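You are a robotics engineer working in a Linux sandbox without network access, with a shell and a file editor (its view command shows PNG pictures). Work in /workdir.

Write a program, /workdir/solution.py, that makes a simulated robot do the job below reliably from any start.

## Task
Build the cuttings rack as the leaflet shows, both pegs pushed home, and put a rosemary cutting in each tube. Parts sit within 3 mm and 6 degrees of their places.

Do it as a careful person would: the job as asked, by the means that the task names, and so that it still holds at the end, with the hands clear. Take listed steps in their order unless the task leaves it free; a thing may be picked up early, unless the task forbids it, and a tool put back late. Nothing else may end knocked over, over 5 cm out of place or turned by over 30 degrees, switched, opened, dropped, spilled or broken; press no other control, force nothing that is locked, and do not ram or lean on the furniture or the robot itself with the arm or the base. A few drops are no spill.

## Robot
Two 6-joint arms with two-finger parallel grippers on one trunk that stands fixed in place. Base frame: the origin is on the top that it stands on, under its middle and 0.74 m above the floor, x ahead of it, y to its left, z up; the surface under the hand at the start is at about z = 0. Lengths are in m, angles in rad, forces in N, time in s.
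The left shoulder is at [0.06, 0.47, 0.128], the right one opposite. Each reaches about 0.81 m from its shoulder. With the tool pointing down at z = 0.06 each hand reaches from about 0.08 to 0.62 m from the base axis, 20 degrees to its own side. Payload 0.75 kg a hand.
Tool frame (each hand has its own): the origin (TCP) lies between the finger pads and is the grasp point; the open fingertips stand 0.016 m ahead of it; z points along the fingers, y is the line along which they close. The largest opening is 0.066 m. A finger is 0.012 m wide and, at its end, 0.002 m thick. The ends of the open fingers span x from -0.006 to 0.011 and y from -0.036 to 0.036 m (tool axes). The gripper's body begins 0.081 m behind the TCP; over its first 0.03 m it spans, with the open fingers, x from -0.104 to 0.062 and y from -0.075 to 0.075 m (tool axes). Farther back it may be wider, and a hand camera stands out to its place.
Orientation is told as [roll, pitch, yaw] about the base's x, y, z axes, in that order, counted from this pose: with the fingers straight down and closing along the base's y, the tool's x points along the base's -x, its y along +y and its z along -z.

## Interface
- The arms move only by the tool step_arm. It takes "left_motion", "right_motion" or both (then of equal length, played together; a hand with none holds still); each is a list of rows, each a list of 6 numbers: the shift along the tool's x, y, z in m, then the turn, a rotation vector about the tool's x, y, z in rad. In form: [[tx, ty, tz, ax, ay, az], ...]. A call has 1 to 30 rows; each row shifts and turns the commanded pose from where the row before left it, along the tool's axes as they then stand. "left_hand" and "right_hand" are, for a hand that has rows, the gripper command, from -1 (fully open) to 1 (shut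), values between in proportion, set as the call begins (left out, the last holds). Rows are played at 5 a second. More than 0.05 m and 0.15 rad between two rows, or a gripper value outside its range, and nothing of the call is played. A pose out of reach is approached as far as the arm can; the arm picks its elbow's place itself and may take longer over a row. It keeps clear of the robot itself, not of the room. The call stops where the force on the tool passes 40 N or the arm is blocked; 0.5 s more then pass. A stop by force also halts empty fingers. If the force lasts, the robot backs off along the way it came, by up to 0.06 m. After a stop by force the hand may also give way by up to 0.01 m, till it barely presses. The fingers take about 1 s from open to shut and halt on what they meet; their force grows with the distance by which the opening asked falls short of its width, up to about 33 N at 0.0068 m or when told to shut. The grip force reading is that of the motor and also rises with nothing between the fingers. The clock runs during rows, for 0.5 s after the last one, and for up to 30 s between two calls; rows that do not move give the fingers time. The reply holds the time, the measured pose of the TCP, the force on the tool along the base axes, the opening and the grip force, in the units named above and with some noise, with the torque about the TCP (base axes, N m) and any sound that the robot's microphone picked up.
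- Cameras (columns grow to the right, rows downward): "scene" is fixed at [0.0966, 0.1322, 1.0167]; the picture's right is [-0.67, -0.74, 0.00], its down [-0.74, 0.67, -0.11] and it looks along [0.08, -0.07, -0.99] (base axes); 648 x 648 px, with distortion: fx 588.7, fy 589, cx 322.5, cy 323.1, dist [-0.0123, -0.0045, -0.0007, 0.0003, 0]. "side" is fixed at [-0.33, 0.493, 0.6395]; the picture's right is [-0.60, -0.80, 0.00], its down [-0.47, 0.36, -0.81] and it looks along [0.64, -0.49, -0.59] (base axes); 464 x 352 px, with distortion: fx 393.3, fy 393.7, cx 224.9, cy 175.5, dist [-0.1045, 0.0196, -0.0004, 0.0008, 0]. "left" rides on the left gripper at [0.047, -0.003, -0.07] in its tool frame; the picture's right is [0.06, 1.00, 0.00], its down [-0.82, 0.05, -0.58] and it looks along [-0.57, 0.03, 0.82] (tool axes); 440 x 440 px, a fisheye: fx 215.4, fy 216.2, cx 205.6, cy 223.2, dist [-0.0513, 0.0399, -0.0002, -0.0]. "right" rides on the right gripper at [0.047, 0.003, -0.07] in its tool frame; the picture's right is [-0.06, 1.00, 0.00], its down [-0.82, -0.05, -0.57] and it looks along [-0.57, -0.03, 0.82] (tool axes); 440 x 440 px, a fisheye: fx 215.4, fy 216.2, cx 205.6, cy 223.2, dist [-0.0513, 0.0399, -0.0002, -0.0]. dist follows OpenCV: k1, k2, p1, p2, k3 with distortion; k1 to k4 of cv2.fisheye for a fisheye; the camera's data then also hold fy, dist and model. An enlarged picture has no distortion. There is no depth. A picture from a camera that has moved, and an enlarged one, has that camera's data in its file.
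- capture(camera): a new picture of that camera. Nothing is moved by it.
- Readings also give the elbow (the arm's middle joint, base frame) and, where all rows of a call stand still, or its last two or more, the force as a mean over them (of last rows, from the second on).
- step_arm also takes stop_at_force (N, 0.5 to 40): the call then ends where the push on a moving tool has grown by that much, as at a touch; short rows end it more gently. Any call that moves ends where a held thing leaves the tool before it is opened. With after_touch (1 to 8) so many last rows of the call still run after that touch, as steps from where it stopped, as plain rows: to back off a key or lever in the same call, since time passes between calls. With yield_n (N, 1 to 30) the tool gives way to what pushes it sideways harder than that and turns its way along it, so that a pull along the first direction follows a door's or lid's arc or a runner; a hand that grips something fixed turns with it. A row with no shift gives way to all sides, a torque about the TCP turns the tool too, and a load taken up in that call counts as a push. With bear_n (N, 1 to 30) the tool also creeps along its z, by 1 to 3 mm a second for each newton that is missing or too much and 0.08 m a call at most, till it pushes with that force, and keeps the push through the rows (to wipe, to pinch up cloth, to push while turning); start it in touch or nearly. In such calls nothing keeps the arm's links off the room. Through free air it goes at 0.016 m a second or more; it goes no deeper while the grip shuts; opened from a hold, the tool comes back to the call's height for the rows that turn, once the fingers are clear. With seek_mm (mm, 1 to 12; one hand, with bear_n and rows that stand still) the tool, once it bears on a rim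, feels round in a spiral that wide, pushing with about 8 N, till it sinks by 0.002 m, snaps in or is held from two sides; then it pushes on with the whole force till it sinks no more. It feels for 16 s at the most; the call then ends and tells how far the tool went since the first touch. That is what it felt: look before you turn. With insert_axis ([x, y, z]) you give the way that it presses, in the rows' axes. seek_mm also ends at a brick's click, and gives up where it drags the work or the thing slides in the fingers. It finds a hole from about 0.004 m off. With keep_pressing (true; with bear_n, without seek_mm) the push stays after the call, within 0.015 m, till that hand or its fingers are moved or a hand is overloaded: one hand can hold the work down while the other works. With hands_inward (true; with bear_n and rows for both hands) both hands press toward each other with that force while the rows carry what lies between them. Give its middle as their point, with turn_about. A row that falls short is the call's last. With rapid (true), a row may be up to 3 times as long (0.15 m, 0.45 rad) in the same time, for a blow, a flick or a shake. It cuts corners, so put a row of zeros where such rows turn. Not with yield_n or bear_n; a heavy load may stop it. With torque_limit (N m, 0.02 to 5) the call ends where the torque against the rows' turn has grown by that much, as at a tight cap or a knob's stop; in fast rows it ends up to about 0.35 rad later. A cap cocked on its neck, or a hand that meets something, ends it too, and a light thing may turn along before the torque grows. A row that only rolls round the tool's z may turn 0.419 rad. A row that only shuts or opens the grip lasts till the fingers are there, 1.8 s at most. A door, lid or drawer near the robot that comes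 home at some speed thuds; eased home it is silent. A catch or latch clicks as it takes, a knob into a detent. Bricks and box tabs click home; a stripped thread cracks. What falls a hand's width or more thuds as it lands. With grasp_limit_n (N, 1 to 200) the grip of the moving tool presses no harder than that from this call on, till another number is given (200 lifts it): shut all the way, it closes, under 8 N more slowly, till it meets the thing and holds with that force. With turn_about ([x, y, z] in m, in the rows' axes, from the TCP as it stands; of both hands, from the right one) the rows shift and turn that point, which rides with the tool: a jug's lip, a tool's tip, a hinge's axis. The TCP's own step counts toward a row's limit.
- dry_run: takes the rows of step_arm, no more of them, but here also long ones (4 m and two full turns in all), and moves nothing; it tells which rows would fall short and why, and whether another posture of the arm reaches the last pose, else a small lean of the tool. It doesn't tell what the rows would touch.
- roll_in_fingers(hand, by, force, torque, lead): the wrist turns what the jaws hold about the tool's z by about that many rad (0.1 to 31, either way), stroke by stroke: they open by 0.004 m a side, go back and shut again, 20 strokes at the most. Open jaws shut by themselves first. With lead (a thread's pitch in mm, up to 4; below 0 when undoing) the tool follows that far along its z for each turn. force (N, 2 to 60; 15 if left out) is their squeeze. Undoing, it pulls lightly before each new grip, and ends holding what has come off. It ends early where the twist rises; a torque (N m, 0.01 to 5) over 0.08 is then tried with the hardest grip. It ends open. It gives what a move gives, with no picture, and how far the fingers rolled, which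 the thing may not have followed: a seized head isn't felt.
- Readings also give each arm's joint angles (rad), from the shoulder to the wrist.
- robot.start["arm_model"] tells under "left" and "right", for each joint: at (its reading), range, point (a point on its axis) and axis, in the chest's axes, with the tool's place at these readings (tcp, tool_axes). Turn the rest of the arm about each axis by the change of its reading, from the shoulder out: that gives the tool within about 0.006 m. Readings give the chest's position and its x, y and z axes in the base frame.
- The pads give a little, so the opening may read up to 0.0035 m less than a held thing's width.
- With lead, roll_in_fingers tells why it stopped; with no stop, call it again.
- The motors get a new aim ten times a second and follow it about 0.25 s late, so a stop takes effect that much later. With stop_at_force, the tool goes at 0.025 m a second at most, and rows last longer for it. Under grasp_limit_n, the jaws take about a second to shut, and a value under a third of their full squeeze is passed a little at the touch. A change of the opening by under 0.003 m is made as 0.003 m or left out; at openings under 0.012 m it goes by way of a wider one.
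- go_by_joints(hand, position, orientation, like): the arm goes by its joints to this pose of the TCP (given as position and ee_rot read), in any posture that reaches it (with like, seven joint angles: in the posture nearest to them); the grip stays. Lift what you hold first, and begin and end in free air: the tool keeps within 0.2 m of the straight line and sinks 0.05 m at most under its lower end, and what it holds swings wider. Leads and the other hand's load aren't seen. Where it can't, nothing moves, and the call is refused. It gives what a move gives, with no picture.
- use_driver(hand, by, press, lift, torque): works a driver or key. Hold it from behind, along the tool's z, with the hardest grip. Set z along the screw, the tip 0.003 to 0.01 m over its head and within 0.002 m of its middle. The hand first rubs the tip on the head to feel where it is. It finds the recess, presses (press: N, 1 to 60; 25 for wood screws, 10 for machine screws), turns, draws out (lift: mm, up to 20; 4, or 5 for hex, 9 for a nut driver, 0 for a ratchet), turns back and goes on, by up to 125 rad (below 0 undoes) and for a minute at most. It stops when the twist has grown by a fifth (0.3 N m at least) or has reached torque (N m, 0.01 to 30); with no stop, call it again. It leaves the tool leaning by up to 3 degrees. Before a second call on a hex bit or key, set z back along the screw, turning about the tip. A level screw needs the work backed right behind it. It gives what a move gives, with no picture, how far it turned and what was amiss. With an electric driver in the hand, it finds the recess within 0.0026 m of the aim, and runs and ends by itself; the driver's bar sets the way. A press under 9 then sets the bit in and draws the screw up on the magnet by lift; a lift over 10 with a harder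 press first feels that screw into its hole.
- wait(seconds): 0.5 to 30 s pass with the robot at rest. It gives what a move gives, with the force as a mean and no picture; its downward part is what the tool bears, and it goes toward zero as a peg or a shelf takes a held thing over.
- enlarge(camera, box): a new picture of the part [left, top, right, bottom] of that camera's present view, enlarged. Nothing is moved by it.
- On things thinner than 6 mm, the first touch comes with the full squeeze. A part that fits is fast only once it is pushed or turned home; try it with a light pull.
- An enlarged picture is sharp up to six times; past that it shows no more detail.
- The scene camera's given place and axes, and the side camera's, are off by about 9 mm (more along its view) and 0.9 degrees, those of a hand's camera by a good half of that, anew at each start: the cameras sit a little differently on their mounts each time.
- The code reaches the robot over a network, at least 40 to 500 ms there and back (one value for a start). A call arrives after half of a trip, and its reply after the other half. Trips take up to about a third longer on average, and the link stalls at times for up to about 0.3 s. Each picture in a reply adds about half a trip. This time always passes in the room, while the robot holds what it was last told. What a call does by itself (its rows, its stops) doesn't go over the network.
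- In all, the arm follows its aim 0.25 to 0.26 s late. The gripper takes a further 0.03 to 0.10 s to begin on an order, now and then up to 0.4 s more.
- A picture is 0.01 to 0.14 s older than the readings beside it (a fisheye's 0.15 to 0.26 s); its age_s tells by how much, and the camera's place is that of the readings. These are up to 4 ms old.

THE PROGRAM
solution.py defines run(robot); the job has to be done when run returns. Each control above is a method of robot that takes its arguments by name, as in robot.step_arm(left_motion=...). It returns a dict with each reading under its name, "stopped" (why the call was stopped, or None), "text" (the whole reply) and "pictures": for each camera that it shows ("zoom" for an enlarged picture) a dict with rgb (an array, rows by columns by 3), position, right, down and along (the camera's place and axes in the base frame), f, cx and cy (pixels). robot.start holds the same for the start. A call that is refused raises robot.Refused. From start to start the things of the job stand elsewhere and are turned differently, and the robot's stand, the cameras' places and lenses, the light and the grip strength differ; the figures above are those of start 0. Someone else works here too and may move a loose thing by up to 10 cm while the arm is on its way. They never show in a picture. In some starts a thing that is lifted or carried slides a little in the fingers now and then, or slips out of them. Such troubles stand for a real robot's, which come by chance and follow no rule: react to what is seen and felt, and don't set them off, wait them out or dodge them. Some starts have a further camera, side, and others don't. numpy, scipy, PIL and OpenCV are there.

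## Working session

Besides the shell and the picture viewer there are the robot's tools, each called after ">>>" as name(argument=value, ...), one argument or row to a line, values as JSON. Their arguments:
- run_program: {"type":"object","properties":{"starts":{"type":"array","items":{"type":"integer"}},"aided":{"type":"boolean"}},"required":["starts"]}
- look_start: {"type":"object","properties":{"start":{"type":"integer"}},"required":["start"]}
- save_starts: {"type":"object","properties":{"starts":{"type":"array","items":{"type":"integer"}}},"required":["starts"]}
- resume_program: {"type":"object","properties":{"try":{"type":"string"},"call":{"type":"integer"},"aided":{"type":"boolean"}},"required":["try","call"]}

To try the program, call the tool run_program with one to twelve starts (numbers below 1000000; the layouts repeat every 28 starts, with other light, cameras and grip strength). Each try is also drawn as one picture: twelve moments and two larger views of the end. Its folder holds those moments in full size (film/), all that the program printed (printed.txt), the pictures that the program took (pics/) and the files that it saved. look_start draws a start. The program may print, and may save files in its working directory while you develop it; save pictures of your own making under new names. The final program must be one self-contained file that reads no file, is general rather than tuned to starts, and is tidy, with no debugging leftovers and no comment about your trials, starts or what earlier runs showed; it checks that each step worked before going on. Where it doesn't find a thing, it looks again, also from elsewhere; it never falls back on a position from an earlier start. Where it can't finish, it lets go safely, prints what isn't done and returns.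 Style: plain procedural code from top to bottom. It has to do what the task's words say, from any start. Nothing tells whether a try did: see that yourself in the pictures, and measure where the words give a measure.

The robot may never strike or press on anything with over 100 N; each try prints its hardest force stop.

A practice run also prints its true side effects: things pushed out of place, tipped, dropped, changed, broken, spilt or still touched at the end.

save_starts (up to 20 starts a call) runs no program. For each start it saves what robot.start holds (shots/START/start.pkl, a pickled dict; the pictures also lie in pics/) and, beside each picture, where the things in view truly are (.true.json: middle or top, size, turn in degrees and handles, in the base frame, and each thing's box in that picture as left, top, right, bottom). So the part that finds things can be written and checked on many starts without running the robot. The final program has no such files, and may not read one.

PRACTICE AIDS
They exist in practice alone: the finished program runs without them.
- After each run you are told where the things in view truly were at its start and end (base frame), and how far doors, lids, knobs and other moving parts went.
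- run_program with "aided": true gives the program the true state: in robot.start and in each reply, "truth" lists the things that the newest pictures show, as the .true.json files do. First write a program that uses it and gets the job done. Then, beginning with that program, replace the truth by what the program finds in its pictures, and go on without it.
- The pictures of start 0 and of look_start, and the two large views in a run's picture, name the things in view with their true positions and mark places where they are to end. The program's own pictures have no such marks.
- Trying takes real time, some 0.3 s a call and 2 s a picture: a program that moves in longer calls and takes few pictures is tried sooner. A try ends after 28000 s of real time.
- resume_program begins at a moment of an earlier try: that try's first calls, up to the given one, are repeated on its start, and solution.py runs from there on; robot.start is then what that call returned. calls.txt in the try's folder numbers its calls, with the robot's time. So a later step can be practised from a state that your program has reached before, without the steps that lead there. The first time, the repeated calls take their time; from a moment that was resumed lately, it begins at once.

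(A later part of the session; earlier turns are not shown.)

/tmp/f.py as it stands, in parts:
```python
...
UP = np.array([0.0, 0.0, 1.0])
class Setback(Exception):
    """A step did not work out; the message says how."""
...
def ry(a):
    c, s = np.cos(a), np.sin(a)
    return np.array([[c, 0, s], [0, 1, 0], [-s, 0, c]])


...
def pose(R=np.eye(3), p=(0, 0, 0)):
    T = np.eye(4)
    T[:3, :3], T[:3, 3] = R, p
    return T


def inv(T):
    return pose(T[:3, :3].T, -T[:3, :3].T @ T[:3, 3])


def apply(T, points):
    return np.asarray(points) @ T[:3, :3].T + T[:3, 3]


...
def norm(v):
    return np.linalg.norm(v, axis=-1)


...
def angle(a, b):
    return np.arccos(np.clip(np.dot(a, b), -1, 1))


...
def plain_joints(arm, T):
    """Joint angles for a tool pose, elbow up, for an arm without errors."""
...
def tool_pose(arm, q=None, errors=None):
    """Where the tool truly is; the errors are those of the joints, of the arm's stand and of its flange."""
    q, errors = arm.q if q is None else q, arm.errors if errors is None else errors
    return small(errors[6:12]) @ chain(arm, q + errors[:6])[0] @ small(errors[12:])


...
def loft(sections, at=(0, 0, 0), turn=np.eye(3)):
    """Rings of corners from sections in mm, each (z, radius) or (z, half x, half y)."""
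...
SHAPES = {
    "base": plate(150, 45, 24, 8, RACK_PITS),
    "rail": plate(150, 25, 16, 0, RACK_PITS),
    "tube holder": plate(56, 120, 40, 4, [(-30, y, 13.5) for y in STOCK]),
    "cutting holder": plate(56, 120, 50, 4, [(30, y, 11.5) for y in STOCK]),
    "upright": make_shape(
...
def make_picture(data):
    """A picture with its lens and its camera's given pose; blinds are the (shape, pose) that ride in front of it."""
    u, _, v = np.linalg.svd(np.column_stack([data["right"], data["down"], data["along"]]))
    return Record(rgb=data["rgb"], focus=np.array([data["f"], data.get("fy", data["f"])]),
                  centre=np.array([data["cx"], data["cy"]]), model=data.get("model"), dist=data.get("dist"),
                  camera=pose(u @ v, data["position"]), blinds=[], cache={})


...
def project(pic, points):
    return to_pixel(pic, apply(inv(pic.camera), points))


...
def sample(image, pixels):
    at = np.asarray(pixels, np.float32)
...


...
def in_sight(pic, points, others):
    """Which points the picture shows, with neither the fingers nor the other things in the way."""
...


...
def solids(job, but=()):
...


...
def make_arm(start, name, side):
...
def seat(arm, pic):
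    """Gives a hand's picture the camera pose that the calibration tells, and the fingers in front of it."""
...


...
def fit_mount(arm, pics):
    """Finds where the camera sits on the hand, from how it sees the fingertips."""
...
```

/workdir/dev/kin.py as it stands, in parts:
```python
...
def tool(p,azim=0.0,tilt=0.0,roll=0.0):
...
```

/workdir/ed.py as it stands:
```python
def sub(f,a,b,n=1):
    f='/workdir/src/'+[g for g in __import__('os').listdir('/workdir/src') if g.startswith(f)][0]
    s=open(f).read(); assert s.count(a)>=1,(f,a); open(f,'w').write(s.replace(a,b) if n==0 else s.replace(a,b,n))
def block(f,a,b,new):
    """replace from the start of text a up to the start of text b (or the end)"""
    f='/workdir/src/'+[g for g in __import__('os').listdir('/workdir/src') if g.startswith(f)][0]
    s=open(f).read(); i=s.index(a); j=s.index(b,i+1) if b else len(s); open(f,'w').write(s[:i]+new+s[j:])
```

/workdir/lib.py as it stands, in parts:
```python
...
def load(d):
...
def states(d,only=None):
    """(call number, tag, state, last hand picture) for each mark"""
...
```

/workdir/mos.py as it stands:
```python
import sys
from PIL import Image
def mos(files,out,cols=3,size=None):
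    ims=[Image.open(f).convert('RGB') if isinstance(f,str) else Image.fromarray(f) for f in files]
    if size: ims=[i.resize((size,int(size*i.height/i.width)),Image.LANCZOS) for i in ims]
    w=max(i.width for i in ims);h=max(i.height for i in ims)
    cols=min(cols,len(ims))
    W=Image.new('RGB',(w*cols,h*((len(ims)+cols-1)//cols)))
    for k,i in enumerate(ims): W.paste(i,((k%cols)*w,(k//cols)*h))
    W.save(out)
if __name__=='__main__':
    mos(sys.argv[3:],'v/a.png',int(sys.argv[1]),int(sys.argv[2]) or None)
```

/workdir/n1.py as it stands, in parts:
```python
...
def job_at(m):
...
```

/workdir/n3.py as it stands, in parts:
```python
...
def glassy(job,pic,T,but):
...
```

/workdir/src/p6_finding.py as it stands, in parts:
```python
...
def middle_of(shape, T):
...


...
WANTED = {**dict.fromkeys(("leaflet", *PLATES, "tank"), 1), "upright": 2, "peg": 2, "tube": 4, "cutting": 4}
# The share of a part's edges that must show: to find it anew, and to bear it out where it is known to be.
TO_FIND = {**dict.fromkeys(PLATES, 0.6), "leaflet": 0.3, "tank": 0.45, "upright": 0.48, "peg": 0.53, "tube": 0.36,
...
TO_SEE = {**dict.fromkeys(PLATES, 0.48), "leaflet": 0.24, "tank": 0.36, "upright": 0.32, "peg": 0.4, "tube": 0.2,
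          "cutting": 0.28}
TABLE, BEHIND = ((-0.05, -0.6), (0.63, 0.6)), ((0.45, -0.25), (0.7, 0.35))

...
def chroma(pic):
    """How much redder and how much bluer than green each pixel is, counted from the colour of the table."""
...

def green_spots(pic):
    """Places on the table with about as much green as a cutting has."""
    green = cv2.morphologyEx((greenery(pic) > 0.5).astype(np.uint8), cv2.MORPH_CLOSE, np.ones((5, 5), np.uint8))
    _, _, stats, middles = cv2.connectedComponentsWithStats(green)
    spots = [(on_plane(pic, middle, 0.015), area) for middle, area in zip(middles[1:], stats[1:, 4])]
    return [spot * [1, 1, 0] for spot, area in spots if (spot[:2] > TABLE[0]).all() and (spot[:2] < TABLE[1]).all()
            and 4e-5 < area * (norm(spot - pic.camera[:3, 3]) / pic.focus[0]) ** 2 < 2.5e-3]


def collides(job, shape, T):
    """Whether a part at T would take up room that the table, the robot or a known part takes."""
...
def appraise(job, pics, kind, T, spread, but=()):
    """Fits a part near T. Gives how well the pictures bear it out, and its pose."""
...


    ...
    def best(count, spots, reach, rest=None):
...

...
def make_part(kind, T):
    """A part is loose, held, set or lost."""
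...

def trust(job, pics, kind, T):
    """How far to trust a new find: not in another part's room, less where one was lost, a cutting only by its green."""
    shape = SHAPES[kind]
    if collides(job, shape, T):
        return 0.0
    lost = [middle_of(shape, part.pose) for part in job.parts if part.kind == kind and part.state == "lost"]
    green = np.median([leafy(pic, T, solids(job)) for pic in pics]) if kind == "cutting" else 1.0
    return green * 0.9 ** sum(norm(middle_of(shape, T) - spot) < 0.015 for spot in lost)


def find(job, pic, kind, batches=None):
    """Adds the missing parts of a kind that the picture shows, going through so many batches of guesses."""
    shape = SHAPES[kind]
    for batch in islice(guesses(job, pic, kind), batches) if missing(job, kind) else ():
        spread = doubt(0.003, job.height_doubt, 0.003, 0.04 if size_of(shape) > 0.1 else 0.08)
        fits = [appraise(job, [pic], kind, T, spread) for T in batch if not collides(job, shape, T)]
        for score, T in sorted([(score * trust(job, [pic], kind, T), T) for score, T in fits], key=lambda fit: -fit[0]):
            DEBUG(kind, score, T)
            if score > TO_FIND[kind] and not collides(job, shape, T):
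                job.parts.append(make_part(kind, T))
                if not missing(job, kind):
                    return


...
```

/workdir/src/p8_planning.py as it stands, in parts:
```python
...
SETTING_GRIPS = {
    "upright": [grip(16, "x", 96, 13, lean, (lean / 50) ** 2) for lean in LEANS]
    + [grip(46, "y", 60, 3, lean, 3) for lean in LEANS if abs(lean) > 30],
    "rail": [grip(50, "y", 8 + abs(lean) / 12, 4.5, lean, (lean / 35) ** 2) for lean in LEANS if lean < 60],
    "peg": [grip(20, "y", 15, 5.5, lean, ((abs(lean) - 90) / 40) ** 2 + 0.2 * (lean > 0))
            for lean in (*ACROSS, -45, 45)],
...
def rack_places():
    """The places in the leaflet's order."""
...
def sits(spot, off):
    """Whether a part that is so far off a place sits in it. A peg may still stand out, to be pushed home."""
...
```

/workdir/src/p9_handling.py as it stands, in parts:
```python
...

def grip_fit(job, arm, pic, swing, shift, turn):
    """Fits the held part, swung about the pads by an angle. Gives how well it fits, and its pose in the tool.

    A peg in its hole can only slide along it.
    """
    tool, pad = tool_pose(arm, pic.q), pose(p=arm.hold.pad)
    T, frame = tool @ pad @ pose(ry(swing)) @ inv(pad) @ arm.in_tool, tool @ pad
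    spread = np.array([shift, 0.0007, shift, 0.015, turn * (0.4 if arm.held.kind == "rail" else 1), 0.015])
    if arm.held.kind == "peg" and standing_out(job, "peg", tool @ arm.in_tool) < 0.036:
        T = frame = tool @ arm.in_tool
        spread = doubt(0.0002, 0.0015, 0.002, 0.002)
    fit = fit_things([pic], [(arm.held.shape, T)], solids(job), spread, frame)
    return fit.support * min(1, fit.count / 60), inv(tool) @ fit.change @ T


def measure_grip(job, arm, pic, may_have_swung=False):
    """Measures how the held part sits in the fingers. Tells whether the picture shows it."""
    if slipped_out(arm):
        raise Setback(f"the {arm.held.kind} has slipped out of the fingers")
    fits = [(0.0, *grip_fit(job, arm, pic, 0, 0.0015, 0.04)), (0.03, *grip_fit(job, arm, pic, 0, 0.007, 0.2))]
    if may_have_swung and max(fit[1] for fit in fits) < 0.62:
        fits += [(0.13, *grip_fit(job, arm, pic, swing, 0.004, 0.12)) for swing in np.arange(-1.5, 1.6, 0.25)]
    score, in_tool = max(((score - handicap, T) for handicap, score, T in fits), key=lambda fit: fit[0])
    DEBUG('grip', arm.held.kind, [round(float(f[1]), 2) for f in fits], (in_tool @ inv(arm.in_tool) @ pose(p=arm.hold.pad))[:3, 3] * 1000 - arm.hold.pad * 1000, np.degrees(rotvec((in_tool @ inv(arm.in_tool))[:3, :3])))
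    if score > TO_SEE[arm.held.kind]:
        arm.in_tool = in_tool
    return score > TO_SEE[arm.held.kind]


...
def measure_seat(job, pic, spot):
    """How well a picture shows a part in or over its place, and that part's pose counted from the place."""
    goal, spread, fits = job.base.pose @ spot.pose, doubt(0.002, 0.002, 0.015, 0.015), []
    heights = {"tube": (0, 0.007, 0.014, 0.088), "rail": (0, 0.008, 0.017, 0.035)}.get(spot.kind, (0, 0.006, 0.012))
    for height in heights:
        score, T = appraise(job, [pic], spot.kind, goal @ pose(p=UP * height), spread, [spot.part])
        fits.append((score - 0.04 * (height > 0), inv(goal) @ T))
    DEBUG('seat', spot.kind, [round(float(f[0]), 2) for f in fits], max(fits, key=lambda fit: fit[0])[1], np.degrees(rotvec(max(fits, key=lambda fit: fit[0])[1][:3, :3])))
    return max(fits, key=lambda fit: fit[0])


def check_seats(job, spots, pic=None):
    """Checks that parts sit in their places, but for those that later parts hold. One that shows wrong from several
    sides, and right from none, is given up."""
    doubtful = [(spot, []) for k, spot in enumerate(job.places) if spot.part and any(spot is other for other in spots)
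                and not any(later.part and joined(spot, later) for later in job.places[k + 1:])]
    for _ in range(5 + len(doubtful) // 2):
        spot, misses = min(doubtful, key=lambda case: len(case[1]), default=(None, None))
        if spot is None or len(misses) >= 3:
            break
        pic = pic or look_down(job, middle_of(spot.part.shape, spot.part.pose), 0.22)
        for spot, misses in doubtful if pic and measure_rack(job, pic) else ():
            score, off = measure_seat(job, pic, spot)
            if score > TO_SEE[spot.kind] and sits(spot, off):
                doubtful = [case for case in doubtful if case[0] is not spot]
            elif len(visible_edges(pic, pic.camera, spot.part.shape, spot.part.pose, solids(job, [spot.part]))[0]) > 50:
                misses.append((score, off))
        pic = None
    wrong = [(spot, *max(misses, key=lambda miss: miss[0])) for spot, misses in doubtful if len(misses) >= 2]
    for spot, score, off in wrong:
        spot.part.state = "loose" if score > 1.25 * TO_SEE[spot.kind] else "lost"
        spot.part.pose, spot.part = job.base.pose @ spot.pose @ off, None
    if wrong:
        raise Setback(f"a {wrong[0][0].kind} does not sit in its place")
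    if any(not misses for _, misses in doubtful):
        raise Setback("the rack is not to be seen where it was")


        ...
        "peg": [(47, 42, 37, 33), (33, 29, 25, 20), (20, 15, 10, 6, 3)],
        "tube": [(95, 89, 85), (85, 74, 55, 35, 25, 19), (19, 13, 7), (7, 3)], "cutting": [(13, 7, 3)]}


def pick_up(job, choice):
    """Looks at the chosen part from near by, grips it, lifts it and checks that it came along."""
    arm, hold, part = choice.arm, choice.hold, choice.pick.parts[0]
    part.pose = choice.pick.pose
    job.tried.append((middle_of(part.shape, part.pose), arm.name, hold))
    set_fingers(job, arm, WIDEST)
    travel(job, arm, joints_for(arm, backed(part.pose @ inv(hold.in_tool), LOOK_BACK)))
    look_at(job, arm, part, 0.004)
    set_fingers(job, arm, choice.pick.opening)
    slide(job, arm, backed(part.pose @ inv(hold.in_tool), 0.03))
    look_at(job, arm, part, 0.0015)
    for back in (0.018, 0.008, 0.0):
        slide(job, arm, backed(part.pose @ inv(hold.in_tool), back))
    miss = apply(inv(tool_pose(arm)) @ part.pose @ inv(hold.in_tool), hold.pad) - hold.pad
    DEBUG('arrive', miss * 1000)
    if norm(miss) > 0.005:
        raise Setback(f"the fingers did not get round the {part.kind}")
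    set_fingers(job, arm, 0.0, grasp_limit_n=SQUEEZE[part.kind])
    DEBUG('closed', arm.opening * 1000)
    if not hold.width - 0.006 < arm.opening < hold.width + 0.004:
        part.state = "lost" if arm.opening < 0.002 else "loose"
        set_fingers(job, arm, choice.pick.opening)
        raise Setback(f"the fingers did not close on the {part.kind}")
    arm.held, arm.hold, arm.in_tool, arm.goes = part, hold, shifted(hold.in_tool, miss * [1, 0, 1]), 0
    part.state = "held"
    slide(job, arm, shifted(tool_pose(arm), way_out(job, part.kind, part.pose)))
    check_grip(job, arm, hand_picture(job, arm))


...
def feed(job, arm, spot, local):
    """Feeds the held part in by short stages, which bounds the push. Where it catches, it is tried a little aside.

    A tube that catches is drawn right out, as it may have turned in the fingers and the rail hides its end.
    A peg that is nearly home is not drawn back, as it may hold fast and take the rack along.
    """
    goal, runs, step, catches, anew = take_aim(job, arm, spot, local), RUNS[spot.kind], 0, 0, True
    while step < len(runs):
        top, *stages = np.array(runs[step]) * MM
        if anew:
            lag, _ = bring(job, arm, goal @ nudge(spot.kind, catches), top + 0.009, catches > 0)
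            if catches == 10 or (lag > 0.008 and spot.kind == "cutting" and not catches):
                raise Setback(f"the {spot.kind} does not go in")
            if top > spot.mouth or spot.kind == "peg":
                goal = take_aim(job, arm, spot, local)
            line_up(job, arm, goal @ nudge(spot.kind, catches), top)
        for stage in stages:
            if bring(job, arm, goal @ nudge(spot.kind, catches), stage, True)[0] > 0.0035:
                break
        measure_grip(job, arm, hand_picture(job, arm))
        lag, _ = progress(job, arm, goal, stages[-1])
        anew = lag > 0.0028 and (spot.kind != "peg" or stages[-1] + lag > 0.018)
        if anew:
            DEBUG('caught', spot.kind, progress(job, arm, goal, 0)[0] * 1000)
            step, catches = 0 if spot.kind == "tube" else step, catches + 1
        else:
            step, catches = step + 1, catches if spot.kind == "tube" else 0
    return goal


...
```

```bash
cd /workdir && cat > t8.py <<'E'
from ed import *
# rim colour
sub('p6','''def green_spots(pic):''','''def glassy(pic, T, others):
    """How well the colours bear out an upright tube at T. Its rim is greyer than the wood round an empty hole."""
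    points = apply(T, loft([(124.5, 11.7)])[0])
    seen = in_sight(pic, points, others)
    if seen.sum() < 8:
        return 1.0
    red, blue = sample(chroma(pic), project(pic, points[seen])[None])[0].T
    return float(np.clip(np.percentile(blue - red, 20) / 0.08, 0, 1))


def green_spots(pic):''')
block('p6','def trust(','def find(job','''def trust(job, pics, kind, T):
    """How far to trust a new find: not in another part's room, less where one was lost, and by its colours."""
    shape = SHAPES[kind]
    if collides(job, shape, T):
        return 0.0
    lost = [middle_of(shape, part.pose) for part in job.parts if part.kind == kind and part.state == "lost"]
    test = leafy if kind == "cutting" else glassy if kind == "tube" and T[2, 2] > 0.9 else None
    colours = np.median([test(pic, T, solids(job)) for pic in pics]) if test else 1.0
    return colours * 0.9 ** sum(norm(middle_of(shape, T) - spot) < 0.015 for spot in lost)


''')
sub('p6','''# The share of a part's edges that must show: to find it anew, and to bear it out where it is known to be.''','''# The share of a part's edges that must show: to find it anew, to bear it out where it is known to be, and in its seat.''')
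sub('p6','''TABLE, BEHIND =''','''TO_SIT = {"upright": 0.4, "rail": 0.5, "peg": 0.4, "tube": 0.28, "cutting": 0.36}
TABLE, BEHIND =''')
sub('p9','''if score > TO_SEE[spot.kind] and sits(spot, off):''','''if score > TO_SIT[spot.kind] and sits(spot, off):''')
sub('p9','''        score, T = appraise(job, [pic], spot.kind, goal @ pose(p=UP * height), spread, [spot.part])
''','''        score, T = appraise(job, [pic], spot.kind, goal @ pose(p=UP * height), spread, [spot.part])
        if spot.kind == "tube" and not any(other.begun for other in job.places if other.kind == "cutting"):
            score *= glassy(pic, T, solids(job, [spot.part]))
''')
# slides
sub('p9','''def grip_fit(job, arm, pic, swing, shift, turn):
    """Fits the held part, swung about the pads by an angle. Gives how well it fits, and its pose in the tool.
''','''def grip_fit(job, arm, pic, guess, shift, turn):
    """Fits the held part from a guess of its pose in the tool. Gives how well it fits, and that pose.
''')
sub('p9','''    tool, pad = tool_pose(arm, pic.q), pose(p=arm.hold.pad)
    T, frame = tool @ pad @ pose(ry(swing)) @ inv(pad) @ arm.in_tool, tool @ pad
''','''    tool = tool_pose(arm, pic.q)
    T, frame = tool @ guess, tool @ pose(p=arm.hold.pad)
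''')
block('p9','''    fits = [(0.0, *grip_fit(''','''    score, in_tool = max(''','''    pad, guesses = pose(p=arm.hold.pad), []
    fits = [(handicap, *grip_fit(job, arm, pic, arm.in_tool, shift, turn))
            for handicap, shift, turn in ((0.0, 0.0015, 0.04), (0.03, 0.007, 0.2))]
    if may_have_swung:
        guesses += [(0.13, pad @ pose(ry(swing)) @ inv(pad) @ arm.in_tool) for swing in np.arange(-1.5, 1.6, 0.25)]
    if arm.held.kind == "tube":
        guesses += [(0.08, arm.in_tool @ pose(p=UP * slid)) for slid in (-0.008, 0.008, 0.016, 0.024, 0.032, 0.04)]
    if max(fit[1] for fit in fits) < 0.62:
        fits += [(handicap, *grip_fit(job, arm, pic, guess, 0.004, 0.12)) for handicap, guess in guesses]
''')
sub('p9','''"tube": [(95, 89, 85), (85, 74, 55, 35, 25, 19)''','''"tube": [(95, 89, 82), (82, 70, 55, 35, 25, 19)''')
sub('p9','''def pick_up(job''','''# Below this height a part that lags is not drawn back: a peg may hold fast, and a tube is past the edge of its socket.
AS_GOOD_AS_IN = {"peg": 0.018, "tube": 0.0095}


def pick_up(job''')
sub('p9','''"cutting": [(13, 7, 3)]}


# Below''','''"cutting": [(13, 7, 3)]}
# Below''')
sub('p9','''    A peg that is nearly home is not drawn back, as it may hold fast and take the rack along.
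''','')
sub('p9','''        anew = lag > 0.0028 and (spot.kind != "peg" or stages[-1] + lag > 0.018)
''','''        anew = lag > 0.0028 and stages[-1] + lag > AS_GOOD_AS_IN.get(spot.kind, 0.0)
        if anew and spot.kind == "tube" and apply(inv(arm.in_tool), arm.hold.pad)[2] < 0.096:
            raise Setback("the tube has slid up in the fingers")
''')
E
python t8.py && cat > n7.py <<'E'
from lib import *
import json,lib
lib.DEBUG=lambda *a:print('     ',*a)
S=pickle.load(open('shots/135/start.pkl','rb')); arm=make_arm(S,'left',-1); m0=arm.mount.copy()
def P(n,op):
    f=f'runs/035_start135/pics/{n:03d}_left.png'; j=json.load(open(f[:-3]+'json')); j['rgb']=cv2.imread(f)[...,::-1].copy()
    pic=make_picture(j); pic.q=plain_joints(arm,pic.camera@inv(m0)); pic.opening=op; arm.q=pic.q; arm.opening=op
    return seat(arm,pic)
print(fit_mount(arm,[P(n,0.0659) for n in (12,14,17,20,23,25,28,31)]))
job=Record(parts=[],places=rack_places(),arms=[arm],base=make_part('base',np.eye(4)))
for seq in ((486,488,490,501,503,506,511,513,518,521,523,528,535,537,545,547,555,560,563,568,570,572,577,581,583,588,592,595,600,603),(1168,1170,1172,1186,1188,1193,1195,1200,1203,1205,1210,1216)):
    arm.held=make_part('tube',np.eye(4)); pic=P(seq[0],0.0238); best=(0,)
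    for h in SETTING_GRIPS['tube']:
        arm.hold,arm.in_tool=h,h.in_tool; s,T=grip_fit(job,arm,pic,h.in_tool,0.0015,0.04)
        if s>best[0]: best=(s,h,T)
    arm.hold,arm.in_tool=best[1:]
    for n in seq:
        pic=P(n,0.0238); t=time.time(); measure_grip(job,arm,pic); print(n,'grip height %.1f'%(1000*apply(inv(arm.in_tool),arm.hold.pad)[2]),'%.1fs'%(time.time()-t))
E
python n7.py | cut -c1-150
```

```text
0.8177598325546176
      grip tube [0.65, 0.65] [-0.012  0.059 -0.027] [-0.239 -0.102 -0.062]
486 grip height 109.8 0.2s
      grip tube [0.67, 0.52] [-0.55   0.002  0.026] [-0.018 -2.166 -0.002]
488 grip height 110.0 0.2s
      grip tube [0.67, 0.68] [0.01  0.01  0.076] [-0.094  0.209 -0.028]
490 grip height 110.0 0.2s
      grip tube [0.7, 0.71] [ 0.256  0.055 -0.567] [ 0.441 -0.43   0.133]
501 grip height 109.4 0.2s
      grip tube [0.42, 0.71] [ 3.371  0.462 -8.195] [ 1.122 -1.107  0.352]
503 grip height 100.6 0.2s
      grip tube [0.73, 0.74] [ 0.341 -0.055 -0.338] [ 0.107 -0.027  0.033]
506 grip height 100.2 0.2s
      grip tube [0.69, 0.7] [-0.025 -0.011 -0.078] [-0.212 -0.04  -0.07 ]
511 grip height 100.1 0.2s
      grip tube [0.74, 0.74] [ 0.117 -0.039 -0.06 ] [-0.047  0.21  -0.016]
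513 grip height 100.0 0.3s
      grip tube [0.71, 0.72] [ 0.334  0.071 -1.136] [-0.194 -0.54  -0.063]
518 grip height 98.8 0.2s
      grip tube [0.32, 0.33, 0.3, 0.29, 0.39, 0.53, 0.37, 0.29] [ 13.739   0.683 -20.263] [ 0.118 -7.07   0.051]
521 grip height 74.6 1.0s
      grip tube [0.67, 0.7] [ 2.527 -0.353 -2.858] [-0.061  1.711 -0.076]
523 grip height 71.0 0.2s
      grip tube [0.69, 0.68] [ 0.066 -0.151 -0.002] [0.11  0.081 0.024]
528 grip height 70.9 0.2s
      grip tube [0.69, 0.68] [-1.266  0.118 -0.516] [-0.271  0.594 -0.096]
535 grip height 71.0 0.2s
      grip tube [0.71, 0.71] [0.839 0.341 0.452] [-0.393  1.101 -0.122]
537 grip height 71.1 0.3s
      grip tube [0.73, 0.73] [-0.562  0.049 -0.309] [-0.117 -0.758 -0.039]
545 grip height 71.0 0.2s
      grip tube [0.71, 0.71] [-0.129 -0.072 -0.064] [ 0.064 -0.16   0.018]
547 grip height 71.0 0.3s
      grip tube [0.7, 0.7] [0.075 0.053 0.036] [-0.123  0.048 -0.046]
555 grip height 71.0 0.3s
      grip tube [0.73, 0.73] [-0.178 -0.151 -0.104] [ 0.075 -0.129  0.013]
560 grip height 71.0 0.3s
      grip tube [0.69, 0.69] [0.071 0.069 0.045] [-0.044  0.143 -0.011]
563 grip height 71.0 0.3s
      grip tube [0.7, 0.7] [-0.047  0.029 -0.042] [-0.01  -0.058 -0.   ]
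568 grip height 71.0 0.3s
      grip tube [0.42, 0.36, 0.38, 0.65, 0.54, 0.37, 0.12, 0.12] [ 2.09   0.52  -7.086] [0.977 4.055 0.418]
570 grip height 63.6 1.1s
      grip tube [0.64, 0.63] [ 0.386 -0.163 -0.229] [-0.462 -0.23  -0.18 ]
572 grip height 63.2 0.3s
      grip tube [0.69, 0.69] [-0.05   0.002 -0.042] [-0.123 -0.162 -0.042]
577 grip height 63.2 0.2s
      grip tube [0.68, 0.68] [ 0.273 -0.013  0.073] [-0.258 -0.084 -0.094]
581 grip height 63.2 0.2s
      grip tube [0.69, 0.69] [-0.005 -0.103 -0.002] [ 0.054 -0.047  0.006]
583 grip height 63.2 0.2s
      grip tube [0.68, 0.69] [-0.336  0.068 -0.139] [-0.361  0.478 -0.116]
588 grip height 63.2 0.2s
      grip tube [0.42, 0.35, 0.33, 0.32, 0.24, 0.37, 0.5, 0.44] [ 10.642  -0.397 -30.806] [ 0.469 -0.121  0.09 ]
592 grip height 30.6 0.8s
      grip tube [0.5, 0.5, 0.46, 0.0, 0.13, 0.17, 0.2, 0.15] [ 0.065 -0.039 -0.128] [0.028 0.031 0.005]
595 grip height 30.4 0.6s
      grip tube [0.49, 0.0, 0.45, 0.16, 0.13, 0.27, 0.18, 0.11] [-0.076  0.004 -0.013] [-0.001 -0.086  0.   ]
600 grip height 30.5 0.6s
      grip tube [0.05, 0.32, 0.15, 0.3, 0.18, 0.3, 0.2, 0.27] [-14.772   0.138  -5.385] [0.438 1.542 0.161]
603 grip height 29.8 0.6s
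      grip tube [0.59, 0.56, 0.57, 0.44, 0.52, 0.49, 0.4, 0.41] [-0.036  0.123  0.057] [ 0.078  0.12  -0.079]
1168 grip height 109.8 0.7s
      grip tube [0.72, 0.74] [ 2.207 -0.451 -0.225] [-0.097 -1.004  0.083]
1170 grip height 111.2 0.2s
      grip tube [0.75, 0.75] [ 0.738  0.009 -0.895] [-0.79   1.949  0.82 ]
1172 grip height 111.1 0.2s
      grip tube [0.64, 0.72] [-10.441  -0.119  -8.415] [-0.372 11.315  0.473]
1186 grip height 97.8 0.3s
      grip tube [0.59, 0.63] [ 2.881 -0.572 -1.831] [ 0.033  5.228 -0.212]
1188 grip height 99.6 0.3s
      grip tube [0.41, 0.67] [13.091  0.178  3.667] [ 0.427 16.106 -1.202]
1193 grip height 113.1 0.2s
      grip tube [0.44, 0.54, 0.56, 0.59, 0.6, 0.55, 0.46, 0.41] [-13.106   0.172  -0.115] [ 0.04   5.837 -0.03 ]
1195 grip height 100.0 0.7s
      grip tube [0.63, 0.6] [ 0.003 -0.004  0.021] [-0.002  0.064  0.024]
1200 grip height 100.0 0.2s
      grip tube [0.5, 0.58, 0.6, 0.62, 0.52, 0.38, 0.51, 0.48] [13.814 -0.48   1.392] [-0.059  2.713 -0.227]
1203 grip height 113.9 0.7s
      grip tube [0.63, 0.64] [ 0.503 -0.008 -0.278] [-0.006 -0.072  0.189]
1205 grip height 114.4 0.2s
      grip tube [0.61, 0.62, 0.58, 0.63, 0.69, 0.68, 0.48, 0.57] [ 0.484 -0.052 -0.063] [-0.009  0.221  0.087]
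1210 grip height 114.9 0.8s
      grip tube [0.45, 0.45, 0.41, 0.42, 0.59, 0.53, 0.45, 0.46] [-19.519  -0.01   -2.414] [ 0.01  -2.82  -0.184]
1216 grip height 95.2 0.7s
```

```bash
cd /workdir && cat > n8.py <<'E'
from n1 import *
import lib
got=[]; lib.DEBUG=lambda *a:got.append(a)
tot=low=0
for d in sys.argv[1:]:
    for m in states(d):
        if m.tag[0]=='grip' and m.tag[1]=='tube':
            tot+=1
            if max(m.tag[2][:2])<0.62:
                low+=1; job=job_at(m); arm=m.arm; arm.held=make_part('tube',np.eye(4)); job.arms=[arm]
                measure_grip(job,arm,m.pic); g=got[-1]
                if max(g[2][2:] or [0])-0.08>max(g[2][0],g[2][1]-0.03)-0.03: print(d,m.n,m.tag[2][:2],m.tag[3],'->',g[2],g[3],flush=True)
print(tot,low)
E
(timeout 570 python n8.py 034_start124 034_start125 034_start126 034_start127 030_start57 030_start67 030_start69 033_start120 033_start121 033_start123 > n1a.txt 2>&1 &) ; timeout 570 python n8.py 034_start128 034_start129 034_start130 030_start71 030_start72 030_start74 030_start78 033_start122 033_start119 > n1b.txt 2>&1; sleep 10; cat n1a.txt n1b.txt
```

```text
034_start124 272 [0.42, 0.37] [ 0.276 -0.2    0.194] -> [0.42, 0.37, 0.43, 0.48, 0.38, 0.41, 0.29, 0.28] [ 0.276 -0.2    0.194]
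034_start124 449 [0.15, 0.2] [-2.798  0.18  12.222] -> [0.15, 0.2, 0.2, 0.15, 0.22, 0.3, 0.7, 0.69] [ 10.253  -0.194 -37.451]
034_start124 452 [0.17, 0.24] [-0.516  0.052 10.376] -> [0.17, 0.24, 0.27, 0.17, 0.42, 0.42, 0.69, 0.68] [ 10.276  -0.169 -37.445]
034_start124 454 [0.24, 0.3] [-3.094 -0.136 10.745] -> [0.24, 0.3, 0.34, 0.26, 0.19, 0.2, 0.27, 0.3] [-3.094 -0.136 10.745]
034_start125 390 [0.54, 0.55] [ 0.156  0.001 -0.968] -> [0.54, 0.55, 0.5, 0.54, 0.37, 0.37, 0.6, 0.6] [ 0.156  0.001 -0.968]
034_start125 446 [0.52, 0.46] [-0.396 -0.133 -0.591] -> [0.52, 0.46, 0.46, 0.59, 0.47, 0.44, 0.45, 0.42] [-0.396 -0.133 -0.591]
034_start127 559 [0.38, 0.41] [-1.432  0.243 -1.058] -> [0.38, 0.41, 0.59, 0.4, 0.27, 0.37, 0.4, 0.7] [ -3.627  -0.314 -46.915]
034_start127 624 [0.45, 0.44] [-0.418 -0.153 -3.008] -> [0.45, 0.44, 0.47, 0.59, 0.51, 0.38, 0.37, 0.35] [-0.295 -0.15  -3.224]
030_start57 321 [0.41, 0.49] [-3.999  0.457  2.575] -> [0.41, 0.49, 0.51, 0.4, 0.37, 0.35, 0.37, 0.37] [-3.999  0.457  2.575]
030_start67 546 [0.48, 0.53] [-2.011  0.137  1.682] -> [0.48, 0.53, 0.53, 0.61, 0.49, 0.39, 0.32, 0.33] [-0.318 -0.055 -0.114]
030_start69 298 [0.56, 0.56] [-0.184  0.474 -0.677] -> [0.56, 0.56, 0.56, 0.64, 0.56, 0.38, 0.4, 0.44] [-0.184  0.474 -0.677]
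034_start128 337 [0.54, 0.45] [ 1.874 -0.011  5.832] -> [0.54, 0.45, 0.68, 0.45, 0.45, 0.54, 0.6, 0.61] [1.693 0.05  6.18 ]
034_start129 499 [0.57, 0.6] [ 0.022 -0.07  -0.022] -> [0.57, 0.6, 0.66, 0.58, 0.38, 0.47, 0.34, 0.48] [ 0.172 -0.143 -0.083]
033_start122 503 [0.55, 0.58] [-3.675  0.164  3.124] -> [0.55, 0.58, 0.57, 0.65, 0.53, 0.36, 0.35, 0.53] [ 0.061  0.026 -0.449]
033_start119 425 [0.5, 0.49] [-1.179  0.084 -1.241] -> [0.5, 0.49, 0.46, 0.5, 0.33, 0.55, 0.55, 0.55] [-1.179  0.084 -1.241]
416 74
```

```bash
cd /workdir && awk '$1>=432 && $1<=462' runs/034_start124/debug.txt | grep -v "rack\|taker" | cut -c1-150; echo ...;  awk '$1>=548 && $1<=563' runs/034_start127/debug.txt | grep -v "rack\|taker" | cut -c1-150
```

```text
432 t757 bring 99.00 F [ 0.47 -0.42  0.57] [0.57 0.63] [0.56 0.44 1.8 ]
433 t758 bring 95.00 F [-0.59 -0.14 -0.49] [-0.49  0.6 ] [ 0.51 -0.62  2.1 ]
434 t760 bring 89.00 T [-0.46 -0.12 -0.4 ] [-0.4   0.47] [0.69 0.58 3.9 ]
435 t762 bring 85.00 T [ 0.23 -0.09  3.2 ] [3.2  0.25] [ 3.35 -1.12 14.4 ]
436 t762 grip tube [0.6, 0.6] [0.1  0.09 0.02] [-0.24  0.03 -0.08]
436 t762 caught tube 88.21
437 t764 bring 104.00 T [-1.52  0.12  0.27] [0.27 1.53] [-2.32  0.43 -3.02]
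438 t764 grip tube [0.61, 0.61, 0.41, 0.31, 0.29, 0.3, 0.64, 0.6, 0.61, 0.45, 0.29, 0.26, 0.3, 0.21, 0.3] [ 0.16  0.06 -0.15] [-0.1  -0.04 -0.03]
439 t768 bring 99.00 F [0.14 0.27 0.59] [0.59 0.31] [-0.22 -0.35  1.8 ]
440 t769 bring 95.00 F [-0.7  -0.02  0.38] [0.38 0.7 ] [ 3.28 -1.9   2.33]
441 t771 bring 89.00 T [-0.85  0.38 -1.13] [-1.13  0.93] [ 0.38 -0.52  7.21]
442 t772 bring 85.00 T [-0.13  0.73  1.38] [1.38 0.74] [ 2.93  0.07 15.02]
443 t772 grip tube [0.62, 0.63] [ 0.19  0.02 -1.12] [ 0.17 -0.06  0.06]
444 t774 bring 74.00 T [1.18 1.18 2.78] [2.78 1.67] [ 1.5   0.88 14.71]
445 t776 bring 55.00 T [1.75 0.34 3.37] [3.37 1.78] [ 1.22  1.01 13.8 ]
446 t778 bring 35.00 T [0.43 0.52 0.23] [0.23 0.67] [ 1.33 -0.03  2.01]
447 t780 bring 25.00 T [0.83 1.14 0.36] [0.36 1.41] [ 0.99 -0.68  1.71]
448 t781 bring 19.00 T [-0.17  1.39 -0.35] [-0.35  1.4 ] [1.24 0.61 2.81]
449 t781 grip tube [0.15, 0.2] [-2.8   0.18 12.22] [ 0.08 -7.98  0.03]
450 t783 bring 13.00 T [ 0.02  1.36 -0.04] [-0.04  1.36] [2.25 0.34 1.41]
451 t785 bring 7.00 T [-0.18  1.36 -0.03] [-0.03  1.37] [0.69 0.02 1.9 ]
452 t785 grip tube [0.17, 0.24] [-0.52  0.05 10.38] [ 0.11 -0.49  0.03]
453 t787 bring 3.00 T [-1.71  1.52 -0.04] [-0.04  2.29] [-4.18  0.96 -2.03]
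454 t787 grip tube [0.24, 0.3] [-3.09 -0.14 10.75] [-0.03  2.69 -0.02]
455 t789 bring -2.00 T [-0.56  1.52 -1.18] [-1.18  1.62] [ 4.84 -1.45 -0.6 ]
456 t789 grip tube [0.28, 0.33] [-1.15  0.01  2.13] [0.01 2.05 0.  ]
461 t795 seat tube [0.64, 0.51, 0.46, 0.23] [ 0.26 -0.86  0.14] [-0.5   0.09 -0.  ]
461 t795 plan cutting 0.00 left 0.29 60.00 None
...
548 t1090 bring 89.00 T [ 0.45 -0.02 -0.41] [-0.41  0.45] [ 0.45 -0.49  2.19]
549 t1092 bring 85.00 T [ 0.48 -0.06 -0.61] [-0.61  0.48] [0.18 0.09 2.2 ]
550 t1092 grip tube [0.66, 0.66] [-0.08  0.04 -0.05] [-0.1  -0.19  0.  ]
551 t1095 bring 74.00 T [ 0.64  0.32 -0.78] [-0.78  0.71] [-0.06  0.44  1.4 ]
552 t1097 bring 55.00 T [ 0.53  0.22 -0.81] [-0.81  0.57] [-0.62  0.59  2.21]
553 t1099 bring 35.00 T [ 1.05  0.26 -0.77] [-0.77  1.08] [-0.21  0.09  2.91]
554 t1101 bring 25.00 T [ 1.22  0.07 -0.49] [-0.49  1.23] [-1.54  0.2   2.34]
555 t1102 bring 19.00 T [ 1.08 -0.09 -1.4 ] [-1.4   1.09] [ 0.72 -1.17  2.99]
556 t1102 grip tube [0.69, 0.68] [-0.26 -0.03  0.14] [ 0.03  0.67 -0.  ]
557 t1105 bring 13.00 T [ 0.89 -0.06 -1.42] [-1.42  0.89] [3.17 0.22 5.32]
558 t1107 bring 7.00 T [ 4.37 -0.64  4.16] [4.16 4.41] [-0.62 -1.16 10.93]
559 t1107 grip tube [0.38, 0.41] [-1.43  0.24 -1.06] [-0.29  1.15  0.  ]
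559 t1107 caught tube 12.40
560 t1111 bring 104.00 T [-0.02 -0.89 -2.03] [-2.03  0.89] [ 0.92  1.22 -3.68]
561 t1111 grip tube [0.68, 0.68] [ 1.42 -0.12  0.54] [ 0.2  -0.92 -0.  ]
562 t1114 bring 99.00 F [ 0.1   0.52 -0.54] [-0.54  0.53] [-5.13 -0.71 -2.84]
563 t1116 bring 95.00 F [ 0.01 -0.08  0.2 ] [0.2  0.08] [ 0.09 -1.46  2.51]
```

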